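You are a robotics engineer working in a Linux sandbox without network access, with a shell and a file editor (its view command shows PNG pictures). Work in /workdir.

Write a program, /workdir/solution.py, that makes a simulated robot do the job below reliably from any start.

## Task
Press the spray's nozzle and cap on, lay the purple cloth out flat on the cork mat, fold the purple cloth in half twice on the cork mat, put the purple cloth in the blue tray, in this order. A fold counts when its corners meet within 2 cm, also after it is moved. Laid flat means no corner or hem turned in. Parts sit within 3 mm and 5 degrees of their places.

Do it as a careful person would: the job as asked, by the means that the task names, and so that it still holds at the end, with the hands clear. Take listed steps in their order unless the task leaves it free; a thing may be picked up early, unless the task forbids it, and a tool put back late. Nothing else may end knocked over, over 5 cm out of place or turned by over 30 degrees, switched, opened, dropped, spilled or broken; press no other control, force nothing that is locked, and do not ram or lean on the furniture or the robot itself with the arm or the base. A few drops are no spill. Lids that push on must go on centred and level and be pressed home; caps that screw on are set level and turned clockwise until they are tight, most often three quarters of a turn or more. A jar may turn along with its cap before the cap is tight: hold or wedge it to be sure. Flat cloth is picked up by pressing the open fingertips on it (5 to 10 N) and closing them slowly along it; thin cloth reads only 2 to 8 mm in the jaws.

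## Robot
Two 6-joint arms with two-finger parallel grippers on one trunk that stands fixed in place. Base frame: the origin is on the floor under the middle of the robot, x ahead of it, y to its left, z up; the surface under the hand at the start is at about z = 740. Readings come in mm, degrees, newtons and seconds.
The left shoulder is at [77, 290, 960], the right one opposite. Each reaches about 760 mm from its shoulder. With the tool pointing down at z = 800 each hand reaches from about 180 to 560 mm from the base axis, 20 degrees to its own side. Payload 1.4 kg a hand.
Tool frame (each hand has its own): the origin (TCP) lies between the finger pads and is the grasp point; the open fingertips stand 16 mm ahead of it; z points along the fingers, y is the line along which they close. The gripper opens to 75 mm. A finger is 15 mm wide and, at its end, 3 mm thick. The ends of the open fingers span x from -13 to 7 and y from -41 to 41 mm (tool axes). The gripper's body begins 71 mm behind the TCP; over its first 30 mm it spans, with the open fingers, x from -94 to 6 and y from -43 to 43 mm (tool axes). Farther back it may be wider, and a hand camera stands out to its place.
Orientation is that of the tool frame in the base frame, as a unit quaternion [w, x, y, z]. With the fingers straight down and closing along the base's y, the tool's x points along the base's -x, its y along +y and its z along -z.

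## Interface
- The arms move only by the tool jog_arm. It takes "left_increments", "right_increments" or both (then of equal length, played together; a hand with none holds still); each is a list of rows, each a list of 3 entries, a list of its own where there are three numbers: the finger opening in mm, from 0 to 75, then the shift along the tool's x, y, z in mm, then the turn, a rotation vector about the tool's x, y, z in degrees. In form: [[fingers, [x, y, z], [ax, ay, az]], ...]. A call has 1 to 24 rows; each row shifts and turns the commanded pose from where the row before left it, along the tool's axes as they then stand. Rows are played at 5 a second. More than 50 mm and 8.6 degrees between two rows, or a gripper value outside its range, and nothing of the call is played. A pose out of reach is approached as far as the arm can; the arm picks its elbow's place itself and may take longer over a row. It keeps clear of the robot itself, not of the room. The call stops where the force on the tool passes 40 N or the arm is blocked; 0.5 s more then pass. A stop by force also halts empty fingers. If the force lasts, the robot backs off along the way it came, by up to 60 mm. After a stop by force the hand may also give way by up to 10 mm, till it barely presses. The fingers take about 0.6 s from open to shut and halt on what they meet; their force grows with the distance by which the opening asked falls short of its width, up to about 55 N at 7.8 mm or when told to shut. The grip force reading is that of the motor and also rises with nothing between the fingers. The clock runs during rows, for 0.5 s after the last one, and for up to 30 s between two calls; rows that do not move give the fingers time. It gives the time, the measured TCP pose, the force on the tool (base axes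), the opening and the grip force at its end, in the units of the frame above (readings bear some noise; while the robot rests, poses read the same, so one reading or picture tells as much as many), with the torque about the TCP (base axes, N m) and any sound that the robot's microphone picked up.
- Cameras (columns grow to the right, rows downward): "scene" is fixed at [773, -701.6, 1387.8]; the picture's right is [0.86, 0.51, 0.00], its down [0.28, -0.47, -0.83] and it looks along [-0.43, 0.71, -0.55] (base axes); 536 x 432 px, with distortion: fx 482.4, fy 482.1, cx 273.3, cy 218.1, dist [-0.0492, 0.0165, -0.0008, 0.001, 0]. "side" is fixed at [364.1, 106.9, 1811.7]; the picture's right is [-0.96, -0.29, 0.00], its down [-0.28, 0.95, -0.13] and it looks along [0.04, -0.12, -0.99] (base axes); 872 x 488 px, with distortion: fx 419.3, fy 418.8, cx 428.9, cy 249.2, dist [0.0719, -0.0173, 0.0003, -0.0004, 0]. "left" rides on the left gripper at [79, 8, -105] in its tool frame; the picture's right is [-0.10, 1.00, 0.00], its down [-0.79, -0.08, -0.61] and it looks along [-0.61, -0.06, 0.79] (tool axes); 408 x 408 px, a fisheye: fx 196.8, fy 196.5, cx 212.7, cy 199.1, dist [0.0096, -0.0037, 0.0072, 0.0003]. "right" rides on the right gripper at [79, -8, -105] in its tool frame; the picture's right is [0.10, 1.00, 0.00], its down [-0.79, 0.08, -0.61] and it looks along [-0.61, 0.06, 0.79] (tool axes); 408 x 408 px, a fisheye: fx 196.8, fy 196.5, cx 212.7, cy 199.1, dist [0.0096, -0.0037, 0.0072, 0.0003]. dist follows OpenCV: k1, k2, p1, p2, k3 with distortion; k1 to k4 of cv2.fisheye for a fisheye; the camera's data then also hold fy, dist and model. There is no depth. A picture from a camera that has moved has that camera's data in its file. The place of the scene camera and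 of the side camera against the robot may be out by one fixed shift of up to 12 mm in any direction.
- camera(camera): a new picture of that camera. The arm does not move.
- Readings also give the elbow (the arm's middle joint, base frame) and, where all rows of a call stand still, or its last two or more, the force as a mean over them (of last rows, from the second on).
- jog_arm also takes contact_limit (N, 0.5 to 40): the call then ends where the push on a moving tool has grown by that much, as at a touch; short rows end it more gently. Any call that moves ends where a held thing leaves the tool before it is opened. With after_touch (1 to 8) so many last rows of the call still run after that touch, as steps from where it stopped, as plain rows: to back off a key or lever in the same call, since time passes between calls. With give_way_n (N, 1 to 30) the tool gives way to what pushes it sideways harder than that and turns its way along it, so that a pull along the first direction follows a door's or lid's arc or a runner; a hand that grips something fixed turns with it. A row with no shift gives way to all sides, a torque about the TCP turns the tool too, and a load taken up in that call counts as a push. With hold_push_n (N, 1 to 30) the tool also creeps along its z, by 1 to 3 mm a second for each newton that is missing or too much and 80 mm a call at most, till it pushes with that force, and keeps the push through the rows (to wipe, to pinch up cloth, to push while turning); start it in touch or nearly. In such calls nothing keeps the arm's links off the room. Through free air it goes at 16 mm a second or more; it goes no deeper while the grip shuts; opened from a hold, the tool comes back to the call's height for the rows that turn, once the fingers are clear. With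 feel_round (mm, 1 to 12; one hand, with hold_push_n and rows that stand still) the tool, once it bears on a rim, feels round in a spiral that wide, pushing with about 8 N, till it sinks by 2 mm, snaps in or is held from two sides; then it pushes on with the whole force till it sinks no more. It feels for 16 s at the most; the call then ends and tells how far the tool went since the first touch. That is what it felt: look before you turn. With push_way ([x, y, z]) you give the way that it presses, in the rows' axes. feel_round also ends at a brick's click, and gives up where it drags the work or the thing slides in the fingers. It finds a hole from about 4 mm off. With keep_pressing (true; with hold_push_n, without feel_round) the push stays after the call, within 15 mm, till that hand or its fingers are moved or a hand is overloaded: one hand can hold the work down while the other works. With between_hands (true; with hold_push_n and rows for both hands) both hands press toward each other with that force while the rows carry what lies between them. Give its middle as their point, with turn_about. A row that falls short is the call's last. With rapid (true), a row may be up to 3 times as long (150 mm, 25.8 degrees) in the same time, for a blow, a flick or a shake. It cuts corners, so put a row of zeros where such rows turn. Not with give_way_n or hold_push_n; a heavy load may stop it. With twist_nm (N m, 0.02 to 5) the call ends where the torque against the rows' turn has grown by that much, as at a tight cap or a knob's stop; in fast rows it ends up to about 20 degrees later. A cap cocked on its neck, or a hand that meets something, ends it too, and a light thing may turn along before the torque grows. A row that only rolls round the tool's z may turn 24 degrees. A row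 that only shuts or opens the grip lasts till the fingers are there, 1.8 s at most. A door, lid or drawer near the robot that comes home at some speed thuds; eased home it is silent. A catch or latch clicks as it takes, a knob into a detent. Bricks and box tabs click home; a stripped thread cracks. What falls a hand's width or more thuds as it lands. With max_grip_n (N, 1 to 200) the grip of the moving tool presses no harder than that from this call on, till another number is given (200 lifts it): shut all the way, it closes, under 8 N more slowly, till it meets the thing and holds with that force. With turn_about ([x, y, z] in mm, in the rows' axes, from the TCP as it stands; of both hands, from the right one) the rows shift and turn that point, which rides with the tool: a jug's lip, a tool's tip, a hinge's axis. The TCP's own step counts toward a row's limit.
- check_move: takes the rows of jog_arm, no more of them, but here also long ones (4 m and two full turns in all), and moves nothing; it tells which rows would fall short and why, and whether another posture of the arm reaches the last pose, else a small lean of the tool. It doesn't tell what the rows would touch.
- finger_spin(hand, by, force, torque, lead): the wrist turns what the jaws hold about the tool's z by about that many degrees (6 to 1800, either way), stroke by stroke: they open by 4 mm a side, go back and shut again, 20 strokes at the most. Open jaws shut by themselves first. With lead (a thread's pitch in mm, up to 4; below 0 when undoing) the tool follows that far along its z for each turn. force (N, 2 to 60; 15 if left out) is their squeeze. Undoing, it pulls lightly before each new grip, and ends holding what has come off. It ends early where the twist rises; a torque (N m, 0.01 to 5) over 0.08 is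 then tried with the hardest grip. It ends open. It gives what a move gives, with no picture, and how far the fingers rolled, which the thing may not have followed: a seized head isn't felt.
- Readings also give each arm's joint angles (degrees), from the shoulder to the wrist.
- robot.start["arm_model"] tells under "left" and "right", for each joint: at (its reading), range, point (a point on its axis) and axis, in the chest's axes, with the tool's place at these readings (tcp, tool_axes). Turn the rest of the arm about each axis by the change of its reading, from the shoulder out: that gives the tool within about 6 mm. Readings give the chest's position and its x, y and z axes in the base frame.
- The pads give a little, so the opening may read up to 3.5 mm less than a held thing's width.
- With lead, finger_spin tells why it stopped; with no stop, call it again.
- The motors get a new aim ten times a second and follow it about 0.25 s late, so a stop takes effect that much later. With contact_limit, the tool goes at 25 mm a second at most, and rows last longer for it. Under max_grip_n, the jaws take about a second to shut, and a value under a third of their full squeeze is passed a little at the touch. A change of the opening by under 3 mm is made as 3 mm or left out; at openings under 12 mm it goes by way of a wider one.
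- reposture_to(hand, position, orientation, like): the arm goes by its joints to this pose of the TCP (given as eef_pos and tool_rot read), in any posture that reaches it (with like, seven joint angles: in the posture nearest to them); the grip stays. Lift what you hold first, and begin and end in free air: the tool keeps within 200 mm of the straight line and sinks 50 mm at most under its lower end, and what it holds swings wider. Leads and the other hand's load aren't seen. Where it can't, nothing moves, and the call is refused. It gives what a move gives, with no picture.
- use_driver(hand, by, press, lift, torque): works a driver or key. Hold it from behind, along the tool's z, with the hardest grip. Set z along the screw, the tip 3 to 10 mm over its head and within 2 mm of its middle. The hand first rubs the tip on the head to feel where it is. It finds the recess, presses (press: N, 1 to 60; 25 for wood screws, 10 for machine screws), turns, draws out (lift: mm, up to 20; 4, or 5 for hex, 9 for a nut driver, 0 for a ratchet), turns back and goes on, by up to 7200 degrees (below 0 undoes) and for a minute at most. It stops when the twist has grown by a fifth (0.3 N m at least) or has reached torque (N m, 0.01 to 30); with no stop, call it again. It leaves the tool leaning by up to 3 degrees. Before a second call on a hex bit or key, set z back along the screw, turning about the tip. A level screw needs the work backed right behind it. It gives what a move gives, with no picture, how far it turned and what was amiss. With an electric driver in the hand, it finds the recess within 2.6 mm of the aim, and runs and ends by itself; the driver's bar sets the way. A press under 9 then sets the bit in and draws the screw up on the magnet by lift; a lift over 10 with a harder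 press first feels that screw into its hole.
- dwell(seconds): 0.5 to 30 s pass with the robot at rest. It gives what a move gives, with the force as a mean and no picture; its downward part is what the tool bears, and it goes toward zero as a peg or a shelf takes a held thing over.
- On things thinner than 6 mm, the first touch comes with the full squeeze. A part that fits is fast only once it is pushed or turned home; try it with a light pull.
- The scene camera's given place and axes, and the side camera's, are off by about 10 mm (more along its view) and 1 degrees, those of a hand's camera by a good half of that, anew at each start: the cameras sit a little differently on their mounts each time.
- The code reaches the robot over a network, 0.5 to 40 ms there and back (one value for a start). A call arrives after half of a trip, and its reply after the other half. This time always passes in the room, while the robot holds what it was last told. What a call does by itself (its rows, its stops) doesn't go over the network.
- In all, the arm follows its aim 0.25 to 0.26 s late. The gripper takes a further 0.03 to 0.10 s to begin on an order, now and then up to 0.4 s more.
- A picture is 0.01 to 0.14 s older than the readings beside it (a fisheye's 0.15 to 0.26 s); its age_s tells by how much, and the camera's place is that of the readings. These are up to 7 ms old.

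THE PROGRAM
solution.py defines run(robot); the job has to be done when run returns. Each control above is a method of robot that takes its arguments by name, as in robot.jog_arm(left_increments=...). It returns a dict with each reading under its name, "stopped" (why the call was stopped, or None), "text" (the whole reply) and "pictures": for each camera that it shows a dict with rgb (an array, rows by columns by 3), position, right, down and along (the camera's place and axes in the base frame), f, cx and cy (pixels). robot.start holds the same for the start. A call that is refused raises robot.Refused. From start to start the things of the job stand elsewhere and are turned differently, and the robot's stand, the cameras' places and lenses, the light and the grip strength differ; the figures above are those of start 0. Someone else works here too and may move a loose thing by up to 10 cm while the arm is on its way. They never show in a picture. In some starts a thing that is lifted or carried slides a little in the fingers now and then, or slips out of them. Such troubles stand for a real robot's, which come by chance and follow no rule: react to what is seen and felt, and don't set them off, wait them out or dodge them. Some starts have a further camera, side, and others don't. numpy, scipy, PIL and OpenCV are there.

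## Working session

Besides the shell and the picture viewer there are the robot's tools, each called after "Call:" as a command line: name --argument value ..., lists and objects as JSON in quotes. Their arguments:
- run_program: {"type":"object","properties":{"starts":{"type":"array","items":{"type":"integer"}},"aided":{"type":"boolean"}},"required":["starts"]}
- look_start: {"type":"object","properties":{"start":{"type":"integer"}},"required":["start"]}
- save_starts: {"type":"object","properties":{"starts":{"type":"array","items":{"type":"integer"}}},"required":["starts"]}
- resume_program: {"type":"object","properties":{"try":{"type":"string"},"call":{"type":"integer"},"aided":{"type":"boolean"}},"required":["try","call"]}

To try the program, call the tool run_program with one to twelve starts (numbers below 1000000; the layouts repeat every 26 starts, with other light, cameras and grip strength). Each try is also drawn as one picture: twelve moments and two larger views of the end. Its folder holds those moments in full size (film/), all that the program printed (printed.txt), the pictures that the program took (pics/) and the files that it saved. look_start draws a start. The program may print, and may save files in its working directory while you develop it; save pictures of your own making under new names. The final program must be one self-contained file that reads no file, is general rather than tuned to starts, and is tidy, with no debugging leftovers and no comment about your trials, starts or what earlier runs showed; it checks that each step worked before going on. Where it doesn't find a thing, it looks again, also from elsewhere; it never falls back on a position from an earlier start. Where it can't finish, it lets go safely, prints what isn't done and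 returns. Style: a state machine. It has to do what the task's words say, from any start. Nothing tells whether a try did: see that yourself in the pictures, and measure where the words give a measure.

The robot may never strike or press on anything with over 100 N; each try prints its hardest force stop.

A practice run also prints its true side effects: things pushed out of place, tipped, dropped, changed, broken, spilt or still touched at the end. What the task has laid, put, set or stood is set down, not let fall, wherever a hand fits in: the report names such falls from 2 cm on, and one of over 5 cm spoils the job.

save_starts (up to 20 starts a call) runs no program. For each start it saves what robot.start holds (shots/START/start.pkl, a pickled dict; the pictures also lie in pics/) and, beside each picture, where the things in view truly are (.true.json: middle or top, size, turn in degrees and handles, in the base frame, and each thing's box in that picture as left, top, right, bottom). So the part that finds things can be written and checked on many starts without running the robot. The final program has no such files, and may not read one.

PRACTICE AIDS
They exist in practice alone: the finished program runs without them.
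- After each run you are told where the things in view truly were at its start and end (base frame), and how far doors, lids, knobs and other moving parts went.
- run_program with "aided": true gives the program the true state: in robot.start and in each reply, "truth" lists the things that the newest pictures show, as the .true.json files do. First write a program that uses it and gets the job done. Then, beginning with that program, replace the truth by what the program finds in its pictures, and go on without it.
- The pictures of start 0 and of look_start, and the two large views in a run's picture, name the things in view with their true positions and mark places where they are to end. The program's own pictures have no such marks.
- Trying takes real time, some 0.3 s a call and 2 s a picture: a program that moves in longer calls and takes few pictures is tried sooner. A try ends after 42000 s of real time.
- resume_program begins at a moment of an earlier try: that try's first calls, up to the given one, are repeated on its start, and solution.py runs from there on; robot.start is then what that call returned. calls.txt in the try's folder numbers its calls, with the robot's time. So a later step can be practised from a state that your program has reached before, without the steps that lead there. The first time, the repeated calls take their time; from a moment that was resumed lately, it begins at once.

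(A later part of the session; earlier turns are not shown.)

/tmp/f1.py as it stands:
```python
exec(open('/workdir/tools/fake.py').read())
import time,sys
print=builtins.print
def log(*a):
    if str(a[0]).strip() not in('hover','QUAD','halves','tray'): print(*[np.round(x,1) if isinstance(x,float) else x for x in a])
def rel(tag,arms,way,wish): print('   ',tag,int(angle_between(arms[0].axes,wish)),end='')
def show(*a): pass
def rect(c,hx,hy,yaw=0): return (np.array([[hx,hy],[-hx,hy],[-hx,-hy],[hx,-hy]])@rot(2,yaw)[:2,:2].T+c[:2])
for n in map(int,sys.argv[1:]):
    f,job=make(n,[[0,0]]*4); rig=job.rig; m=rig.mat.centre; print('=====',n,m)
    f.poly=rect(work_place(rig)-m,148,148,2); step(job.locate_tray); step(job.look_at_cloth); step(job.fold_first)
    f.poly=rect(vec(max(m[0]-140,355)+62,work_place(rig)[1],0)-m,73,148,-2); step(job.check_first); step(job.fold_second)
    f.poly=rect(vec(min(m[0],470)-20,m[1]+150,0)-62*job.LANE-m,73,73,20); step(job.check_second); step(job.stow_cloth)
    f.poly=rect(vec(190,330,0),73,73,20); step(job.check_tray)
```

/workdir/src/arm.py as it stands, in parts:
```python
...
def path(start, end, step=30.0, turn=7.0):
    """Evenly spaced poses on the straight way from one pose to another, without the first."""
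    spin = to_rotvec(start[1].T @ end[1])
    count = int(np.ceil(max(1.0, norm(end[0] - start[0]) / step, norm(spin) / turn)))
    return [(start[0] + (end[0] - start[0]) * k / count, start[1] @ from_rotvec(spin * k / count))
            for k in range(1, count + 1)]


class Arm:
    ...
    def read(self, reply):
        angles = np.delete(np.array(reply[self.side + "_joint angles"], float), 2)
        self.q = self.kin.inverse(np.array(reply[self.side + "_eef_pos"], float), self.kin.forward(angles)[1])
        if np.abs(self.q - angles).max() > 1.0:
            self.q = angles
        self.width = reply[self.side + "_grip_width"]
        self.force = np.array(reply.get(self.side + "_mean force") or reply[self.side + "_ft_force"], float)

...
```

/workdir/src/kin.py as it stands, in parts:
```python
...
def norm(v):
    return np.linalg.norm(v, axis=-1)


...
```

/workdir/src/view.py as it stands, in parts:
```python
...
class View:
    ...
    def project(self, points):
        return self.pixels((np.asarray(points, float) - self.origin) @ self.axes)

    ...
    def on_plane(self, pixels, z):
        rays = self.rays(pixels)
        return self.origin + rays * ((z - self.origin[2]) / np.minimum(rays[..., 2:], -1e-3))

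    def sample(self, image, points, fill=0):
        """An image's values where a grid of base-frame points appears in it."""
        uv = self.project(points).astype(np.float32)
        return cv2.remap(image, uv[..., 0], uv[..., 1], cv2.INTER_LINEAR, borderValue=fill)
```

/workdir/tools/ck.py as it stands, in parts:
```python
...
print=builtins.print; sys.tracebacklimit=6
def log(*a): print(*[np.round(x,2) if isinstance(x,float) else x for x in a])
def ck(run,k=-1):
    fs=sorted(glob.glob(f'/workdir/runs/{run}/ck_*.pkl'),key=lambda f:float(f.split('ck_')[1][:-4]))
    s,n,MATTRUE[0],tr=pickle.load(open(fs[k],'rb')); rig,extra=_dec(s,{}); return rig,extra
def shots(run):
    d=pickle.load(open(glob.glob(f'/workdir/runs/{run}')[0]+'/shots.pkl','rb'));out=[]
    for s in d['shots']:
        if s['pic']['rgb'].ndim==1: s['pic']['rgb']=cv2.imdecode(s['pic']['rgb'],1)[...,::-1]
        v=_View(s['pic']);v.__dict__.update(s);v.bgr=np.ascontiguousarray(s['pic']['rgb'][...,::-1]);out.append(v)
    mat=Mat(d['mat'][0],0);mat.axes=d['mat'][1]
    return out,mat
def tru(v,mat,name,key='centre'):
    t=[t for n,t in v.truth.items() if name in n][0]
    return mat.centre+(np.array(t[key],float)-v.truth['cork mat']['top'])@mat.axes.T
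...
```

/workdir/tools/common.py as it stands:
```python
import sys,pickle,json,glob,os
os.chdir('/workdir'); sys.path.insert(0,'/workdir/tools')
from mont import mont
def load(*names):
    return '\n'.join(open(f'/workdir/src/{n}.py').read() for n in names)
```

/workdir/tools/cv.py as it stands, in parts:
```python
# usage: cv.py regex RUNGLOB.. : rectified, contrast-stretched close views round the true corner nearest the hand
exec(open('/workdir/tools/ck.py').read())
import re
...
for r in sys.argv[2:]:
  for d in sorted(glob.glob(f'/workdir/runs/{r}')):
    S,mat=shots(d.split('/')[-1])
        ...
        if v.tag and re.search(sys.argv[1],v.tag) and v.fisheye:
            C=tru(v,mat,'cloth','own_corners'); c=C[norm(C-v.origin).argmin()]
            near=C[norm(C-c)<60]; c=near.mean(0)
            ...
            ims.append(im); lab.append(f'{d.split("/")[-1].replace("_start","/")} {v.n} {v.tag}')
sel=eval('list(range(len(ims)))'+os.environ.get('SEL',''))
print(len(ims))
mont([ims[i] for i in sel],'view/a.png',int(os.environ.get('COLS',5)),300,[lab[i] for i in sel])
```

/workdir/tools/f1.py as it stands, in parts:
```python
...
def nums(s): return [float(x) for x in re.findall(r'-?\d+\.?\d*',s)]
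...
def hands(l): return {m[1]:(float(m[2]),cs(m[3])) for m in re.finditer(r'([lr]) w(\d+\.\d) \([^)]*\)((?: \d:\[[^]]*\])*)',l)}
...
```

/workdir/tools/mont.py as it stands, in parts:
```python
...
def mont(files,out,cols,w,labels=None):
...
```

```bash
cd /workdir && cat src/clothsee.py; cat src/exp_job.py | cut -c1-240
```

```text
# ---------------------------------------------------------------- seeing the cloth

SIDE = 297.0


def purple(image):
    """How purple each pixel is, from 0 to 1."""
    red, green, blue = np.moveaxis(image / (image.sum(-1, keepdims=True) + 0.08), -1, 0)
    return np.clip(np.minimum((red + blue) / 2.0 - green, 3.0 * (np.minimum(red, blue) - green)) / 0.075, 0.0, 1.0)


def bare(image):
    """How surely each pixel shows the bench, the mat or the tray, from 0 to 1."""
    return (1.0 - purple(image)) * ((image.max(-1) > 0.55) | (image[..., 0] > 1.5 * image[..., 2] + 0.05))


class TopMap:
    """A plan of the bench at 1 mm a cell; rows run along x and columns along y."""

    def __init__(self, low, high):
        self.low = np.asarray(low, float)[:2]
        x, y = np.meshgrid(np.arange(low[0], high[0]), np.arange(low[1], high[1]), indexing="ij")
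        self.xy = np.stack([x, y], -1)

    def of(self, view, image, z):
        return view.sample(image, np.dstack([self.xy, np.full(self.xy.shape[:2], z)]))


def cloth_map(views, plan, z=MAT_Z + 2.0):
    """Cells that some view shows purple and none shows as bare bench, mat or tray."""
    cloth, ground = (np.max([plan.of(view, kind(view.image), z) for view in views], axis=0) for kind in (purple, bare))
    return (cloth > 0.5) & (ground < 0.5)


class Outline:
    """The cloth's outline on the bench, as points 1 mm apart, with its convex corners."""

    def __init__(self, mask, plan, views):
        self.mask, self.plan, self.views = mask, plan, views
        contour = max(cv2.findContours(mask.astype(np.uint8), cv2.RETR_EXTERNAL, cv2.CHAIN_APPROX_NONE)[0], key=len)
        points = ndimage.gaussian_filter1d(contour[:, 0, ::-1] + plan.low, 1.5, axis=0, mode="wrap")
        points = np.vstack([points, points[:1]])
        length = np.concatenate([[0.0], np.cumsum(norm(np.diff(points, axis=0)))])
        steps = np.arange(0.0, length[-1], 1.0)
        self.points = np.column_stack([np.interp(steps, length, column) for column in points.T] + [0 * steps + MAT_Z])
        self.area = cv2.contourArea(contour) / SIDE ** 2
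        self.centre = at_height(plan.xy[mask].mean(0), MAT_Z)
        if self.turning(20).sum() < 0:
            self.points = self.points[::-1]
        turning = self.turning(22)
        peaks = (turning == ndimage.maximum_filter1d(turning, 41, mode="wrap")) & (turning > 28.0)
        self.corners = [Corner(self, index) for index in np.flatnonzero(peaks)]

    def turning(self, reach):
        ahead = np.roll(self.points, -reach, 0) - self.points
        return wrap(heading(ahead) - heading(np.roll(ahead, reach, 0)))

    def stretch(self, first, last):
        return self.points[np.arange(first, last) % len(self.points)]


class Corner:
    """A convex corner of the outline: its point, its inner angle and the direction into the cloth."""

    def __init__(self, outline, index):
        self.index = index
        self.point = outline.points[index]
        back, ahead = outline.stretch(index - 40, index - 8)[::-1], outline.stretch(index + 8, index + 40)
        self.sides = [unit(side[16:].mean(0) - side[:16].mean(0)) for side in (back, ahead)]
        self.angle = np.degrees(np.arccos(np.clip(self.sides[0] @ self.sides[1], -1.0, 1.0)))
        self.inward = unit(unit(back.mean(0) - self.point) + unit(ahead.mean(0) - self.point))


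class Quad:
    """Four straight lines fitted to an outline. The corners run anticlockwise."""

    def __init__(self, outline):
        points = outline.points
        box = np.pad(cv2.boxPoints(cv2.minAreaRect(points[:, :2].astype(np.float32))), [(0, 0), (0, 1)], constant_values=MAT_Z)
        corners = box[np.argsort(heading(box - box.mean(0)))].astype(float)
        for _ in range(4):
            ways = np.roll(corners, -1, 0) - corners
            share = ((points[:, None] - corners) * ways).sum(-1) / norm(ways) ** 2
            off = np.cross(points[:, None] - corners, unit(ways))[..., 2]
            lines = []
            for k in range(4):
                near = (np.abs(off).argmin(1) == k) & (np.abs(share[:, k] - 0.5) < 0.42)
                slope, shift = np.polyfit(share[near, k], off[near, k], 1) if near.sum() > 20 else (0.0, 0.0)
                out = np.cross(unit(ways[k]), UP)
                lines.append((corners[k] + shift * out, ways[k] + slope * out))
            corners = np.array([p + u * np.cross(q - p, v)[2] / np.cross(u, v)[2] for (p, u), (q, v) in zip(lines[-1:] + lines, lines)])
        self.corners, self.centre = corners, corners.mean(0)
        self.ways = np.roll(corners, -1, 0) - corners
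        self.sides = norm(self.ways)
        self.gaps = norm(points[:, None] - corners).min(0)
        self.wobble = np.abs(off).min(1).max()


class Tray:
    """The blue tray: a square with a low rim."""

    HALF, FLOOR, RIM = 108.0, 744.0, 770.0

    def __init__(self, centre, yaw):
        self.centre, self.axes = at_height(centre, self.FLOOR), rot(2, yaw)

    @classmethod
    def find(cls, views, mat):
        """The tray, if the views together show all of it."""
        plan = TopMap(mat.centre - [250.0, 100.0, 0.0], mat.centre + [480.0, 620.0, 0.0])
        mask = np.zeros(plan.xy.shape[:2], bool)
        for view in views:
            red, green, blue = np.moveaxis(view.image / (view.image.sum(-1, keepdims=True) + 0.1), -1, 0)
            shown = ((green - red > 0.05) & (blue - green > 0.06)).astype(np.float32)
            mask |= (plan.of(view, shown, cls.FLOOR) > 0.5) & (plan.of(view, shown, cls.RIM) > 0.5)
        patches = blobs(mask, 5000)
        if not patches:
            return None
        centre, sides, yaw = cv2.minAreaRect(plan.xy[patches[0]].astype(np.float32))
        log('   tray', np.array(centre) - mat.centre[:2], np.array(sides), yaw)
        return cls(centre, (yaw + 45.0) % 90.0 - 45.0) if np.abs(np.array(sides) - 2.0 * cls.HALF).max() < 22.0 else None

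    def local(self, points):
        return ((points - self.centre) @ self.axes)[..., :2]

    def beside(self, points):
        """How far points lie from the rim, seen from above."""
        return np.abs(np.abs(self.local(points)).max(-1) - self.HALF)
def tw(n): return world(T(n)['centre'])
def st(tag,*names):
    if MATTRUE[0] is None: return
    log('   ',tag,[(n,tw(n).round(1).tolist(),T(n).get('yaw'),T(n).get('tilt')) for n in names if any(n in k for k in W[0].truth)])
def misalign(arm,held,bottle):
    if MATTRUE[0] is None: return
    believed=arm.point+arm.axes@held.centre-bottle.centre; true=tw(held.name)-tw('bottle')+UP*13.5
    e=true-believed; a=unit(np.cross(arm.axes[:,1],UP))
    log('   MISALIGN ahead',round(e@a,1),'side',round(e@arm.axes[:,1],1),'z',round(e[2],1),yt(arm.axes))
def print(*a): log('PRINT',*a)
def experiment(w,rig,extra):
    G=globals()
    if rig is None: job=Job(w); w.rig=job.rig; name='calibrate'
    else: job,name=extra
    name=(rig and G.get('FORCE')) or name
    state=getattr(job,name); next_variant()
    if rig is not None and getattr(job,'bottle',None) is None and not job.loose: job.bottle=Bottle(tw('bottle')-UP*13.5)
    if not hasattr(job.rig,'tray'): job.rig.tray=None
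    if rig is not None: job.recheck=job.look_at_cloth if job.rig.tray else job.locate_tray
    for a in job.rig.arms: a.__dict__.setdefault('empty',SHUT)
    if G.get('SHUTS') and rig is None:
        for i in range(99):
            try: os.mkdir(f'/tmp/var_{TAG}_s{i}'); G['SHUT']=SHUTS[i%len(SHUTS)]; log('SHUT',SHUT); break
            except FileExistsError: pass
    if not hasattr(job,'seen'):
        job.seen=survey(job.rig) if not job.loose and name not in('look_at_cloth','fold_second') else None
    now=lambda: getattr(job.rig,'reply',{'t':0})['t']
    try:
        while state and state.__name__ not in STOP and now()<G.get('TMAX',400):
            log('STATE',state.__name__,now())
            try: state=state()
            except (Failed,w.Refused) as e:
                log('FAILED',e); state=None if G.get('NOREC') else job.recover
            if state and state.__name__=='find_parts' and G.get('NOSPRAY'):
                job.loose=[]; job.bottle=Bottle(tw('bottle')-UP*13.5); state=job.locate_tray
            if state and state.__name__=='finish' and G.get('LOOP'): log('DONE',now()); job.visits={}; state=job.start_over('again',job.open_square)
            if state and G.get('LOOP') and MATTRUE[0] is not None:
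                if state.__name__=='take_end' and LAST.get('m1',0)>G.get('M1',24): state=job.start_over('miss1',job.open_strip)
                if state.__name__=='stow_cloth' and LAST.get('m2',0)>36: state=job.start_over('miss2',job.open_square)
            if state and state.__name__ in CHECK: checkpoint(state.__name__,(job,state.__name__))
    except GiveUp as e: job.stand_down(e)
    log('END',now(),job.visits)
```

```bash
cd /workdir && cat > tools/cw.py <<'EOF'
# usage: cw.py regex RUNGLOB.. : rectified close views, grey, locally normalised, round the true corner nearest the hand
exec(open('/workdir/tools/ck.py').read())
import re
ims=[];lab=[]
for r in sys.argv[2:]:
  for d in sorted(glob.glob(f'/workdir/runs/{r}')):
    try: S,mat=shots(d.split('/')[-1])
    except Exception as e: print(d,'no shots'); continue
    k=0
    for v in S:
        if v.tag and re.search(sys.argv[1],v.tag) and v.fisheye:
            C=tru(v,mat,'cloth','own_corners'); c=C[norm(C-v.origin).argmin()]
            near=C[norm(C-c)<60]; c=near.mean(0)
            if len(near)!=int(os.environ.get('NC',2)): continue
            k+=1
            if k>int(os.environ.get('PER',2)): break
            x,y=np.meshgrid(np.arange(30,-60,-.3),np.arange(45,-45,-.3),indexing='ij')
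            g=np.dstack([x+c[0],y+c[1],0*x+748]); im=v.sample(v.bgr.astype(np.float32),g)
            pur=(im[...,0]+im[...,2])/2-im[...,1]>12
            L=np.log(cv2.GaussianBlur(im.sum(-1),(0,0),2.5)+10)
            w=cv2.erode(pur.astype(np.float32),np.ones((9,9)))
            base=cv2.GaussianBlur(L*w,(0,0),25)/(cv2.GaussianBlur(w,(0,0),25)+1e-4)
            o=np.uint8(np.clip(128+(L-base)*1300,0,255)); o=np.dstack([o]*3); o[~pur]=im[~pur]
            for p,z in zip(v.on_plane(v.project(near),748),near[:,2]): cv2.circle(o,(int((c[1]+45-p[1])/.3),int((c[0]+30-p[0])/.3)),3,(0,255,0) if z==near[:,2].max() else (0,0,255),-1)
            ims.append(o); lab.append(f'{d.split("/")[-1].replace("_start","/")} {v.n} {int(norm(c-v.origin))}')
sel=eval('list(range(len(ims)))'+os.environ.get('SEL',''))
print(len(ims))
mont([ims[i] for i in sel],'view/a.png',int(os.environ.get('COLS',5)),300,[lab[i] for i in sel])
EOF
ls -la runs/118_start0/ | head -20; SEL='[:20]' tools/py tools/cw.py '^laid$' '118_*'
```

```text
total 18996
drwxr-xr-x   4 agent agent     4096 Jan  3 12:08 .
drwxr-xr-x 255 agent agent    12288 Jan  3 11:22 ..
-rw-r--r--   1 agent agent  1219151 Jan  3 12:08 calls.pkl
-rw-r--r--   1 agent agent    15793 Jan  1  1970 calls.txt
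-rw-r--r--   1 agent agent    18921 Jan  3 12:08 dev.txt
drwxr-xr-x   2 agent agent     4096 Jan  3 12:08 film
-rw-r--r--   1 agent agent  1217979 Jan  1  1970 film.png
drwxr-xr-x   2 agent agent    16384 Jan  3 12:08 pics
-rw-r--r--   1 agent agent        0 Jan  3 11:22 printed.txt
-rw-r--r--   1 agent agent 12574429 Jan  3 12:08 shots.pkl
-rw-r--r--   1 agent agent   142836 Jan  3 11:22 solution.py
-rw-r--r--   1 agent agent   186116 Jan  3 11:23 top_0062.png
-rw-r--r--   1 agent agent   190753 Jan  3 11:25 top_0078.png
-rw-r--r--   1 agent agent   189190 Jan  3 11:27 top_0117.png
-rw-r--r--   1 agent agent   183868 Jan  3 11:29 top_0149.png
-rw-r--r--   1 agent agent   186925 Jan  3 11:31 top_0178.png
-rw-r--r--   1 agent agent   182444 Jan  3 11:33 top_0221.png
-rw-r--r--   1 agent agent   197769 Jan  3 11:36 top_0248.png
-rw-r--r--   1 agent agent   186568 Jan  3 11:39 top_0298.png
23
```

View /workdir/view/a.png

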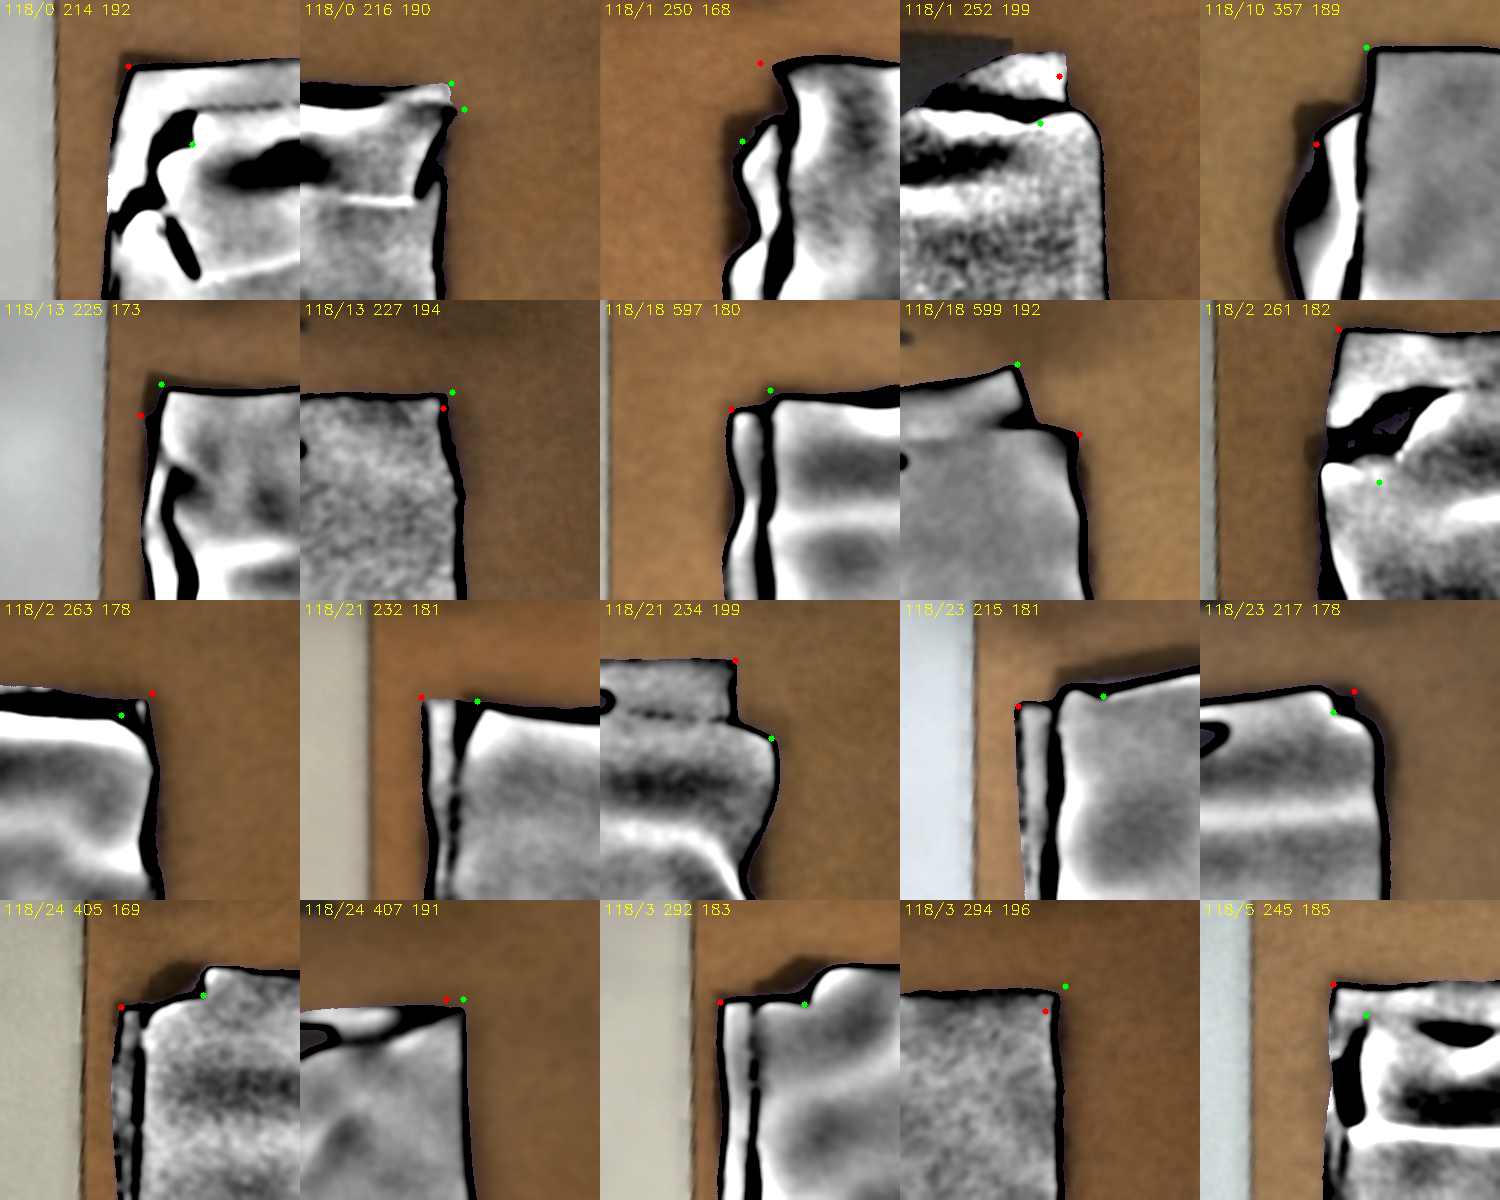

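```bash
cd /workdir && cat > /tmp/r1.py <<'EOF'
import sys,glob,re,numpy as np
sys.path.insert(0,'/workdir/tools')
from f1 import *
np.set_printoptions(precision=2,suppress=True,linewidth=200)
for runs in (['100_'],['114_'],['115_'],['116_'],['117_'],['118_']):
  rows=[]
  for g in runs:
   for d in sorted(glob.glob(f'/workdir/runs/{g}*')):
    on=False;nf=0
    for l in open(d+'/dev.txt'):
        if 'TRUE look' in l: o=nums(l.split('look')[1])
        if 'STATE fold_first' in l: on=True; H={}; S=[]; nf+=1
        if on:
            if 'TRUE fold1' in l: top=nums(l.split('top')[1])[0]
            if 'QUAD fold1' in l: q=sorted(nums(l.split('sides')[1])[:4])
            for t in('pulled','down','laid'):
                if f' {t} l' in l and t not in H: H[t]=hands(l)
            if 'MISS1' in l and 'laid' in H:
                on=False; r=[]
                for a in 'lr':
                    w,c=H['pulled'][a]
                    if len(c)!=1 or len(H['laid'][a][1])<2: break
                    k=list(c)[0]; b=[j for j in H['laid'][a][1] if j!=k][0]; L=H['laid'][a][1]
                    r.append(np.r_[L[k]-L[b],c[k],L[b]])
                else: rows.append(np.r_[r[0],r[1],o[0],top,nf,q])
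  R=np.array(rows); 
  sym=(R[:,0]+R[:,9])/2; anti=(R[:,9]-R[:,0])/2; s=(R[:,1]-R[:,10])/2; shr=(R[:,1]+R[:,10])/2; dg=(R[:,14]-R[:,5])/2; mg=(R[:,14]+R[:,5])/2
  ms=lambda a:f'{np.median(a):.0f}±{1.48*np.median(abs(a-np.median(a))):.0f}({a.std():.0f})'
  print(runs,len(R),'sym',ms(sym),'anti',ms(anti),'s',ms(s),'shrink',ms(shr),'corr anti~s %.2f anti~dg %.2f sym~mg %.2f sym~top %.2f'%(np.corrcoef(anti,s)[0,1],np.corrcoef(anti,dg)[0,1],np.corrcoef(sym,mg)[0,1],np.corrcoef(sym,R[:,19])[0,1]),'first-only sym',ms(sym[R[:,20]==1]),'anti',ms(anti[R[:,20]==1]))
  print('    ',sorted(np.r_[R[:,0],R[:,9]].astype(int).tolist()))
EOF
python3 /tmp/r1.py; grep -n "own_corners\|def tc\|def show" src/exp_base.py | head; cat runs/118_start0/pics/$(ls runs/118_start0/pics | grep true | sed -n 30p) 2>/dev/null | head -c 600
```

```text
['100_'] 15 sym -8±13(10) anti -0±4(5) s 2±4(4) shrink 6±4(3) corr anti~s 0.24 anti~dg -0.36 sym~mg -0.31 sym~top -0.64 first-only sym -7±12(11) anti -0±4(5)
     [-35, -32, -29, -29, -19, -15, -13, -13, -13, -12, -11, -11, -11, -10, -8, -8, -7, -6, -5, -5, -4, -3, -1, 0, 0, 1, 2, 8, 9, 9]
['114_'] 13 sym -2±4(8) anti 1±7(8) s -2±4(4) shrink 4±4(4) corr anti~s -0.19 anti~dg -0.74 sym~mg -0.19 sym~top 0.08 first-only sym -2±3(10) anti 0±7(5)
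     [-32, -27, -27, -12, -11, -11, -10, -9, -9, -9, -8, -8, -2, -2, -1, 0, 0, 2, 3, 5, 5, 6, 9, 10, 12, 12]
2:def tc(): return np.array([world(c) for c in T('cloth')['own_corners']])
23:def show(o,q,tag):Traceback (most recent call last):
  File "/tmp/r1.py", line 27, in <module>
    sym=(R[:,0]+R[:,9])/2; anti=(R[:,9]-R[:,0])/2; s=(R[:,1]-R[:,10])/2; shr=(R[:,1]+R[:,10])/2; dg=(R[:,14]-R[:,5])/2; mg=(R[:,14]+R[:,5])/2
         ~^^^^^
IndexError: too many indices for array: array is 1-dimensional, but 2 were indexed
```

```bash
cd /workdir && sed -i "s/,\['115_'\]//" /tmp/r1.py && python3 /tmp/r1.py; cat src/exp_base.py | cut -c1-250 | head -70; for r in 100 114 116 117; do grep -h "def fold_away" -A32 runs/${r}_start*/solution.py | head -34 | grep "go(\|PAR\|let_fall" | cut -c1-200; echo; done
```

```text
['100_'] 15 sym -8±13(10) anti -0±4(5) s 2±4(4) shrink 6±4(3) corr anti~s 0.24 anti~dg -0.36 sym~mg -0.31 sym~top -0.64 first-only sym -7±12(11) anti -0±4(5)
     [-35, -32, -29, -29, -19, -15, -13, -13, -13, -12, -11, -11, -11, -10, -8, -8, -7, -6, -5, -5, -4, -3, -1, 0, 0, 1, 2, 8, 9, 9]
['114_'] 13 sym -2±4(8) anti 1±7(8) s -2±4(4) shrink 4±4(4) corr anti~s -0.19 anti~dg -0.74 sym~mg -0.19 sym~top 0.08 first-only sym -2±3(10) anti 0±7(5)
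     [-32, -27, -27, -12, -11, -11, -10, -9, -9, -9, -8, -8, -2, -2, -1, 0, 0, 2, 3, 5, 5, 6, 9, 10, 12, 12]
['116_'] 11 sym -12±7(8) anti 1±2(5) s -0±3(6) shrink 4±3(4) corr anti~s 0.54 anti~dg -0.34 sym~mg -0.65 sym~top -0.79 first-only sym -12±7(9) anti 1±1(3)
     [-36, -33, -33, -31, -20, -19, -14, -13, -13, -13, -12, -11, -11, -11, -11, -11, -10, -8, -5, -4, -3, 0]
['117_'] 29 sym -2±14(14) anti 4±7(11) s 6±5(6) shrink 5±4(5) corr anti~s -0.21 anti~dg -0.14 sym~mg -0.51 sym~top 0.31 first-only sym -4±16(15) anti 5±9(7)
     [-42, -32, -31, -30, -29, -28, -23, -20, -20, -20, -17, -16, -16, -16, -16, -14, -14, -14, -12, -12, -11, -9, -9, -7, -5, -4, -4, -3, -3, -3, -2, -2, -2, 0, 0, 0, 3, 4, 4, 4, 4, 4, 6, 7, 8, 9, 11, 12, 12, 14, 16, 16, 16, 19, 22, 34, 50, 52]
['118_'] 34 sym 1±7(10) anti 4±11(12) s 10±6(7) shrink 4±6(5) corr anti~s 0.31 anti~dg -0.17 sym~mg -0.17 sym~top 0.19 first-only sym 6±12(11) anti 2±14(16)
     [-38, -29, -29, -23, -20, -19, -16, -15, -15, -13, -13, -13, -12, -11, -10, -10, -9, -9, -9, -9, -9, -8, -8, -7, -5, -5, -5, -4, -3, -2, -1, 0, 0, 0, 1, 1, 1, 2, 2, 3, 4, 4, 4, 6, 6, 6, 7, 7, 8, 8, 9, 9, 9, 11, 11, 14, 14, 17, 19, 20, 20, 20, 21, 21, 22, 42, 49, 53]
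import random
def tc(): return np.array([world(c) for c in T('cloth')['own_corners']])
def yt(A): return int(heading(-A[:,0])),int(round(np.degrees(np.arcsin(-A[2,0]))))
def spy(tag):
    if MATTRUE[0] is None or not globals().get('SPY'): return
    W[0].rig.look('scene').tag=tag; log('   spy',tag,[(int(norm(tc()-tip_of(a.pose)).argmin()),ints(min(tc()-tip_of(a.pose),key=norm)),a.width) for a in W[0].rig.arms],ints(tc()))
LAST={}
import random
def LEAN():
    LAST['lean']=random.choice(globals().get('LEANS',[0.,25.])); return LAST['lean']
def before():
    if MATTRUE[0] is not None: LAST['before']=tc()
def px(plan,p): return tuple(np.int32(np.array(plan.xy.shape[:2])-1-(np.asarray(p)[:2]-plan.low))[::-1].tolist())
def save_top():
    im=LAST['im']; plan=LAST['plan']; c=LAST['c']
    u,v=px(plan,c); u=int(np.clip(u,240,im.shape[1]-240)); v=int(np.clip(v,220,im.shape[0]-220))
    out=im[v-220:v+220,u-240:u+240].copy()
    cv2.putText(out,LAST['text'],(5,432),0,.7,(0,255,255),2); cv2.imwrite(LAST['file'],out)
def mark(tips,unlike,holds=None):
    for p in tips.values(): cv2.circle(LAST['im'],px(LAST['plan'],p),9,(0,255,0),2)
    LAST['text']+=f' u{unlike:.0f}'+' R'*bool(holds); save_top()
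    if MATTRUE[0] is not None: log('   choose'+'R'*bool(holds),round(unlike),[(int(norm(tc()-p).argmin()),int(norm(tc()-p).min())) for p in tips.values()])
def show(o,q,tag):
    plan=o.plan; view=o.views[0]
    im=np.clip(plan.of(view,view.image,745)[::-1,::-1,::-1]*190,0,255).astype(np.uint8).copy()
    for p in o.points[::4]: cv2.circle(im,px(plan,p),0,(0,255,255),-1)
    for k in o.corners: cv2.putText(im,str(int(k.angle)),px(plan,k.point-k.inward*16),0,.55,(255,255,255),1)
    text=f'{tag} a{o.area:.2f}'
    log('   QUAD',tag,'area',round(o.area,3),'sides',q.sides,'gaps',q.gaps,'wob',round(q.wobble,1))
    if MATTRUE[0] is not None:
        C=tc(); t=T('cloth'); text+=f" o{t['lies_open']}"
        for i,p in enumerate(C):
            cv2.circle(im,px(plan,p),4,(0,0,255),-1);cv2.putText(im,f'{i}:{int(p[2]-743)}',px(plan,p+[-16,0,0]),0,.55,(0,0,255),1)
        log('   TRUE',tag,t['lies_open'],'top',t['top_z'],'sides',norm(C-np.roll(C,-1,0)).round(),'z',(C[:,2]-743).round())
        if tag=='fold1' and 'before' in LAST:
            B=LAST['before']; far=np.argsort(-B[:,0]); prs=[(i,min(far[2:],key=lambda j:abs(B[j,1]-B[i,1]))) for i in sorted(far[:2],key=lambda i:-B[i,1])]
            LAST['m1']=max(norm(C[i]-C[j]) for i,j in prs); LAST['prs']=prs; log('   MISS1',ints(prs),[ints(C[i]-C[j]) for i,j in prs])
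            text+=' m'+str([int(norm(C[i]-C[j])) for i,j in prs])
        if tag in('fold2','tray') and 'prs' in LAST:
            (a,b),(c,d)=LAST['prs']; m=int(norm(C[:,None]-C).max())
            log('   MISS2',tag,'max',m,'first',[ints(C[i]-C[j]) for i,j in LAST['prs']],'second',[ints(C[i]-C[j]) for i,j in ((c,a),(d,b))])
            text+=f' m{m}'; LAST['m2']=m
    LAST.update(im=im,plan=plan,text=text,c=o.centre,file=f'top_{NCALL[0]:04d}.png'); save_top()
    for v in o.views: v.tag='survey_'+tag
    closeups(q,tag)
PAR=dict(want1=0.,want2=0.,g3=0.,short=170.,long=30.,quarter=180.,skew=0.,taut=0,ease=-3.)
PROFS=dict(old=[(35.,30.),(0.,14.)],high=[(24.,75.),(7.,32.),(0.,12.)])
BASE=dict(jaws='t',jw=.3,depth=26.,open=44.,prof=PROFS['high'],ease=-3.)
PAR.update(BASE)
def draw(what,good=True):
    c=random.choice; v={}
    if not globals().get('DRAW'): return
    if what=='spread':
        PAR.update(BASE)
        if good:
            v=dict(c([dict(jaws='t',depth=26.,open=44.),dict(jaws='t',depth=20.,open=36.),dict(jaws='y',depth=24.,open=38.,jw=1.),dict(jaws='r',depth=26.,open=40.,jw=1.)]),p=c(['old','high','high']),ease=c([-8.,-3.]))
            PAR['prof']=PROFS[v['p']]
    if what=='fold1': v=dict(taut=c([0,-3.]),ease=-3.,want1=c([0.,4.]))
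    if what=='fold2': v=dict(skew=c([0.,8.,16.]),want2=4.)
    PAR.update(v); log('DRAW',what,v)
def ints(a): return str(np.round(a).astype(int).tolist()).replace(' ','')
def truehalves(arm,way):
    if MATTRUE[0] is None: return ''
    d=tc()-tip_of(arm.pose); return ints(d@way)+ints(d@np.cross(way,UP))
def rel(tag,arms,way,wish):
    if MATTRUE[0] is None or not globals().get('SPY'): return
    v=W[0].rig.look('scene'); v.tag=tag; d=tc()-at_height(np.mean([tip_of(a.pose) for a in arms],0),743)
    log('   ',tag,int(angle_between(arms[0].axes,wish)),'along',ints(d@way),'out',ints(d@np.cross(way,UP)),'z',ints(d[:,2]),'w',[a.width for a in arms])
def closeup(arm,point,yaw,tag):
    pts=at_height(point,787.)+45*np.stack([np.cos(np.radians(YAWS)),np.sin(np.radians(YAWS)),0*YAWS],-1)
    def go(starts, ends, stages, step=16.0):
        return {arm: goal.pin - goal.way * PAR['overs'][0] for arm, goal in goals.items()}
    go(first, starts, [(0.03, 22.0, 0.0), (0.35, 22.0, 0.0), (0.7, 22.0, 0.0), (1.0, 22.0, 0.0), (1.0, top, 0.0)], 14.0)
    go(starts, ends(), [(0.04, max(35.0, top), 0.0), (0.2, max(70.0, top), 0.0), (0.42, max(115.0, top), 0.0), (0.6, 98.0, 0.0), (0.74, 70.0, 0.0)])
    height, lean = PAR['hx'], PAR['lean1']
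    go(starts, ends(), [(0.9, height + 22.0, lean), (1.0, height, lean)], 10.0)
    let_fall(rig, {arm: -goal.way for arm, goal in goals.items()}, *PAR['fall1'])

    def go(starts, ends, stages, step=16.0):
        return {arm: goal.pin - goal.way * PAR['overs'][0] - goal.side * PAR['out1'] * (arm is rig.left) for arm, goal in goals.items()}
    go(first, starts, [(0.03, 22.0, 0.0), (0.35, 22.0, 0.0), (0.7, 22.0, 0.0), (1.0, 22.0, 0.0), (1.0, top, 0.0)], 14.0)
    go(starts, ends(), [(0.04, max(35.0, top), 0.0), (0.2, max(70.0, top), 0.0), (0.42, max(115.0, top), 0.0), (0.6, 98.0, 0.0), (0.74, 70.0, 0.0)])
    height, lean = PAR['hx'], PAR['lean1']
    go(starts, ends(), [(0.9, height + 22.0, lean), (1.0, height, lean)], 10.0)
    let_fall(rig, {arm: -goal.way for arm, goal in goals.items()}, *PAR['fall1'])

    def go(starts, ends, stages, step=16.0):
        return {arm: goal.pin - goal.way * PAR['overs'][0] - goal.side * PAR['out1'][arm is rig.right] for arm, goal in goals.items()}
    go(first, starts, [(0.03, 22.0, 0.0), (0.35, 22.0, 0.0), (0.7, 22.0, 0.0), (1.0, 22.0, 0.0), (1.0, top, 0.0)], 14.0)
    go(starts, ends(), [(0.04, max(35.0, top), 0.0), (0.2, max(70.0, top), 0.0), (0.42, max(115.0, top), 0.0), (0.6, 98.0, 0.0), (0.74, 70.0, 0.0)])
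    height, lean = PAR['hx'], PAR['lean1']
    go(starts, ends(), [(0.9, height + 22.0, lean), (1.0, height, lean)], 10.0)
    let_fall(rig, {arm: -goal.way for arm, goal in goals.items()}, *PAR['fall1'])

    def go(starts, ends, stages, step=16.0):
        return {arm: goal.pin - goal.way * PAR['overs'][0] - goal.side * PAR['out1'][arm is rig.right] for arm, goal in goals.items()}
    go(first, starts, [(0.03, 22.0, 0.0), (0.35, 22.0, 0.0), (0.7, 22.0, 0.0), (1.0, 22.0, 0.0), (1.0, top, 0.0)], 14.0)
    go(starts, ends(), [(0.04, max(35.0, top), 0.0), (0.2, max(70.0, top), 0.0), (0.42, max(115.0, top), 0.0), (0.6, 98.0, 0.0), (0.74, 70.0, 0.0)])
    height, lean = PAR['hx'], PAR['lean1']
    go(starts, ends(), [(0.9, height + 22.0, lean), (1.0, height, lean)], 10.0)
    let_fall(rig, {arm: -goal.way for arm, goal in goals.items()}, *PAR['fall1'])
```

```bash
cd /workdir && grep -n "shots\|SHOTS" src/dev.py | cut -c1-260; NC=4 PER=3 SEL='[:20]' tools/py tools/cw.py '^laid$' '118_*' '117_*' '116_*' '114_*'
```

```text
21:SHOTS=[]
30:        SHOTS.append(s)
31:        if len(SHOTS)>12: SHOTS[-12]=types.SimpleNamespace(**{k:v for k,v in SHOTS[-12].__dict__.items() if k!='image' and (k!='pic' or SHOTS[-12].tag or globals().get('ALLSHOTS'))})
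35:    for s in SHOTS:
39:    pickle.dump(dict(mat=(rig.mat.centre,rig.mat.axes) if rig and rig.mat else None,shots=[{k:v for k,v in s.__dict__.items() if k in('pic','n','tag','truth','arms','origin','axes','mount')} for s in SHOTS if s.tag or globals().get('ALLSHOTS')]),open('shots
28
```

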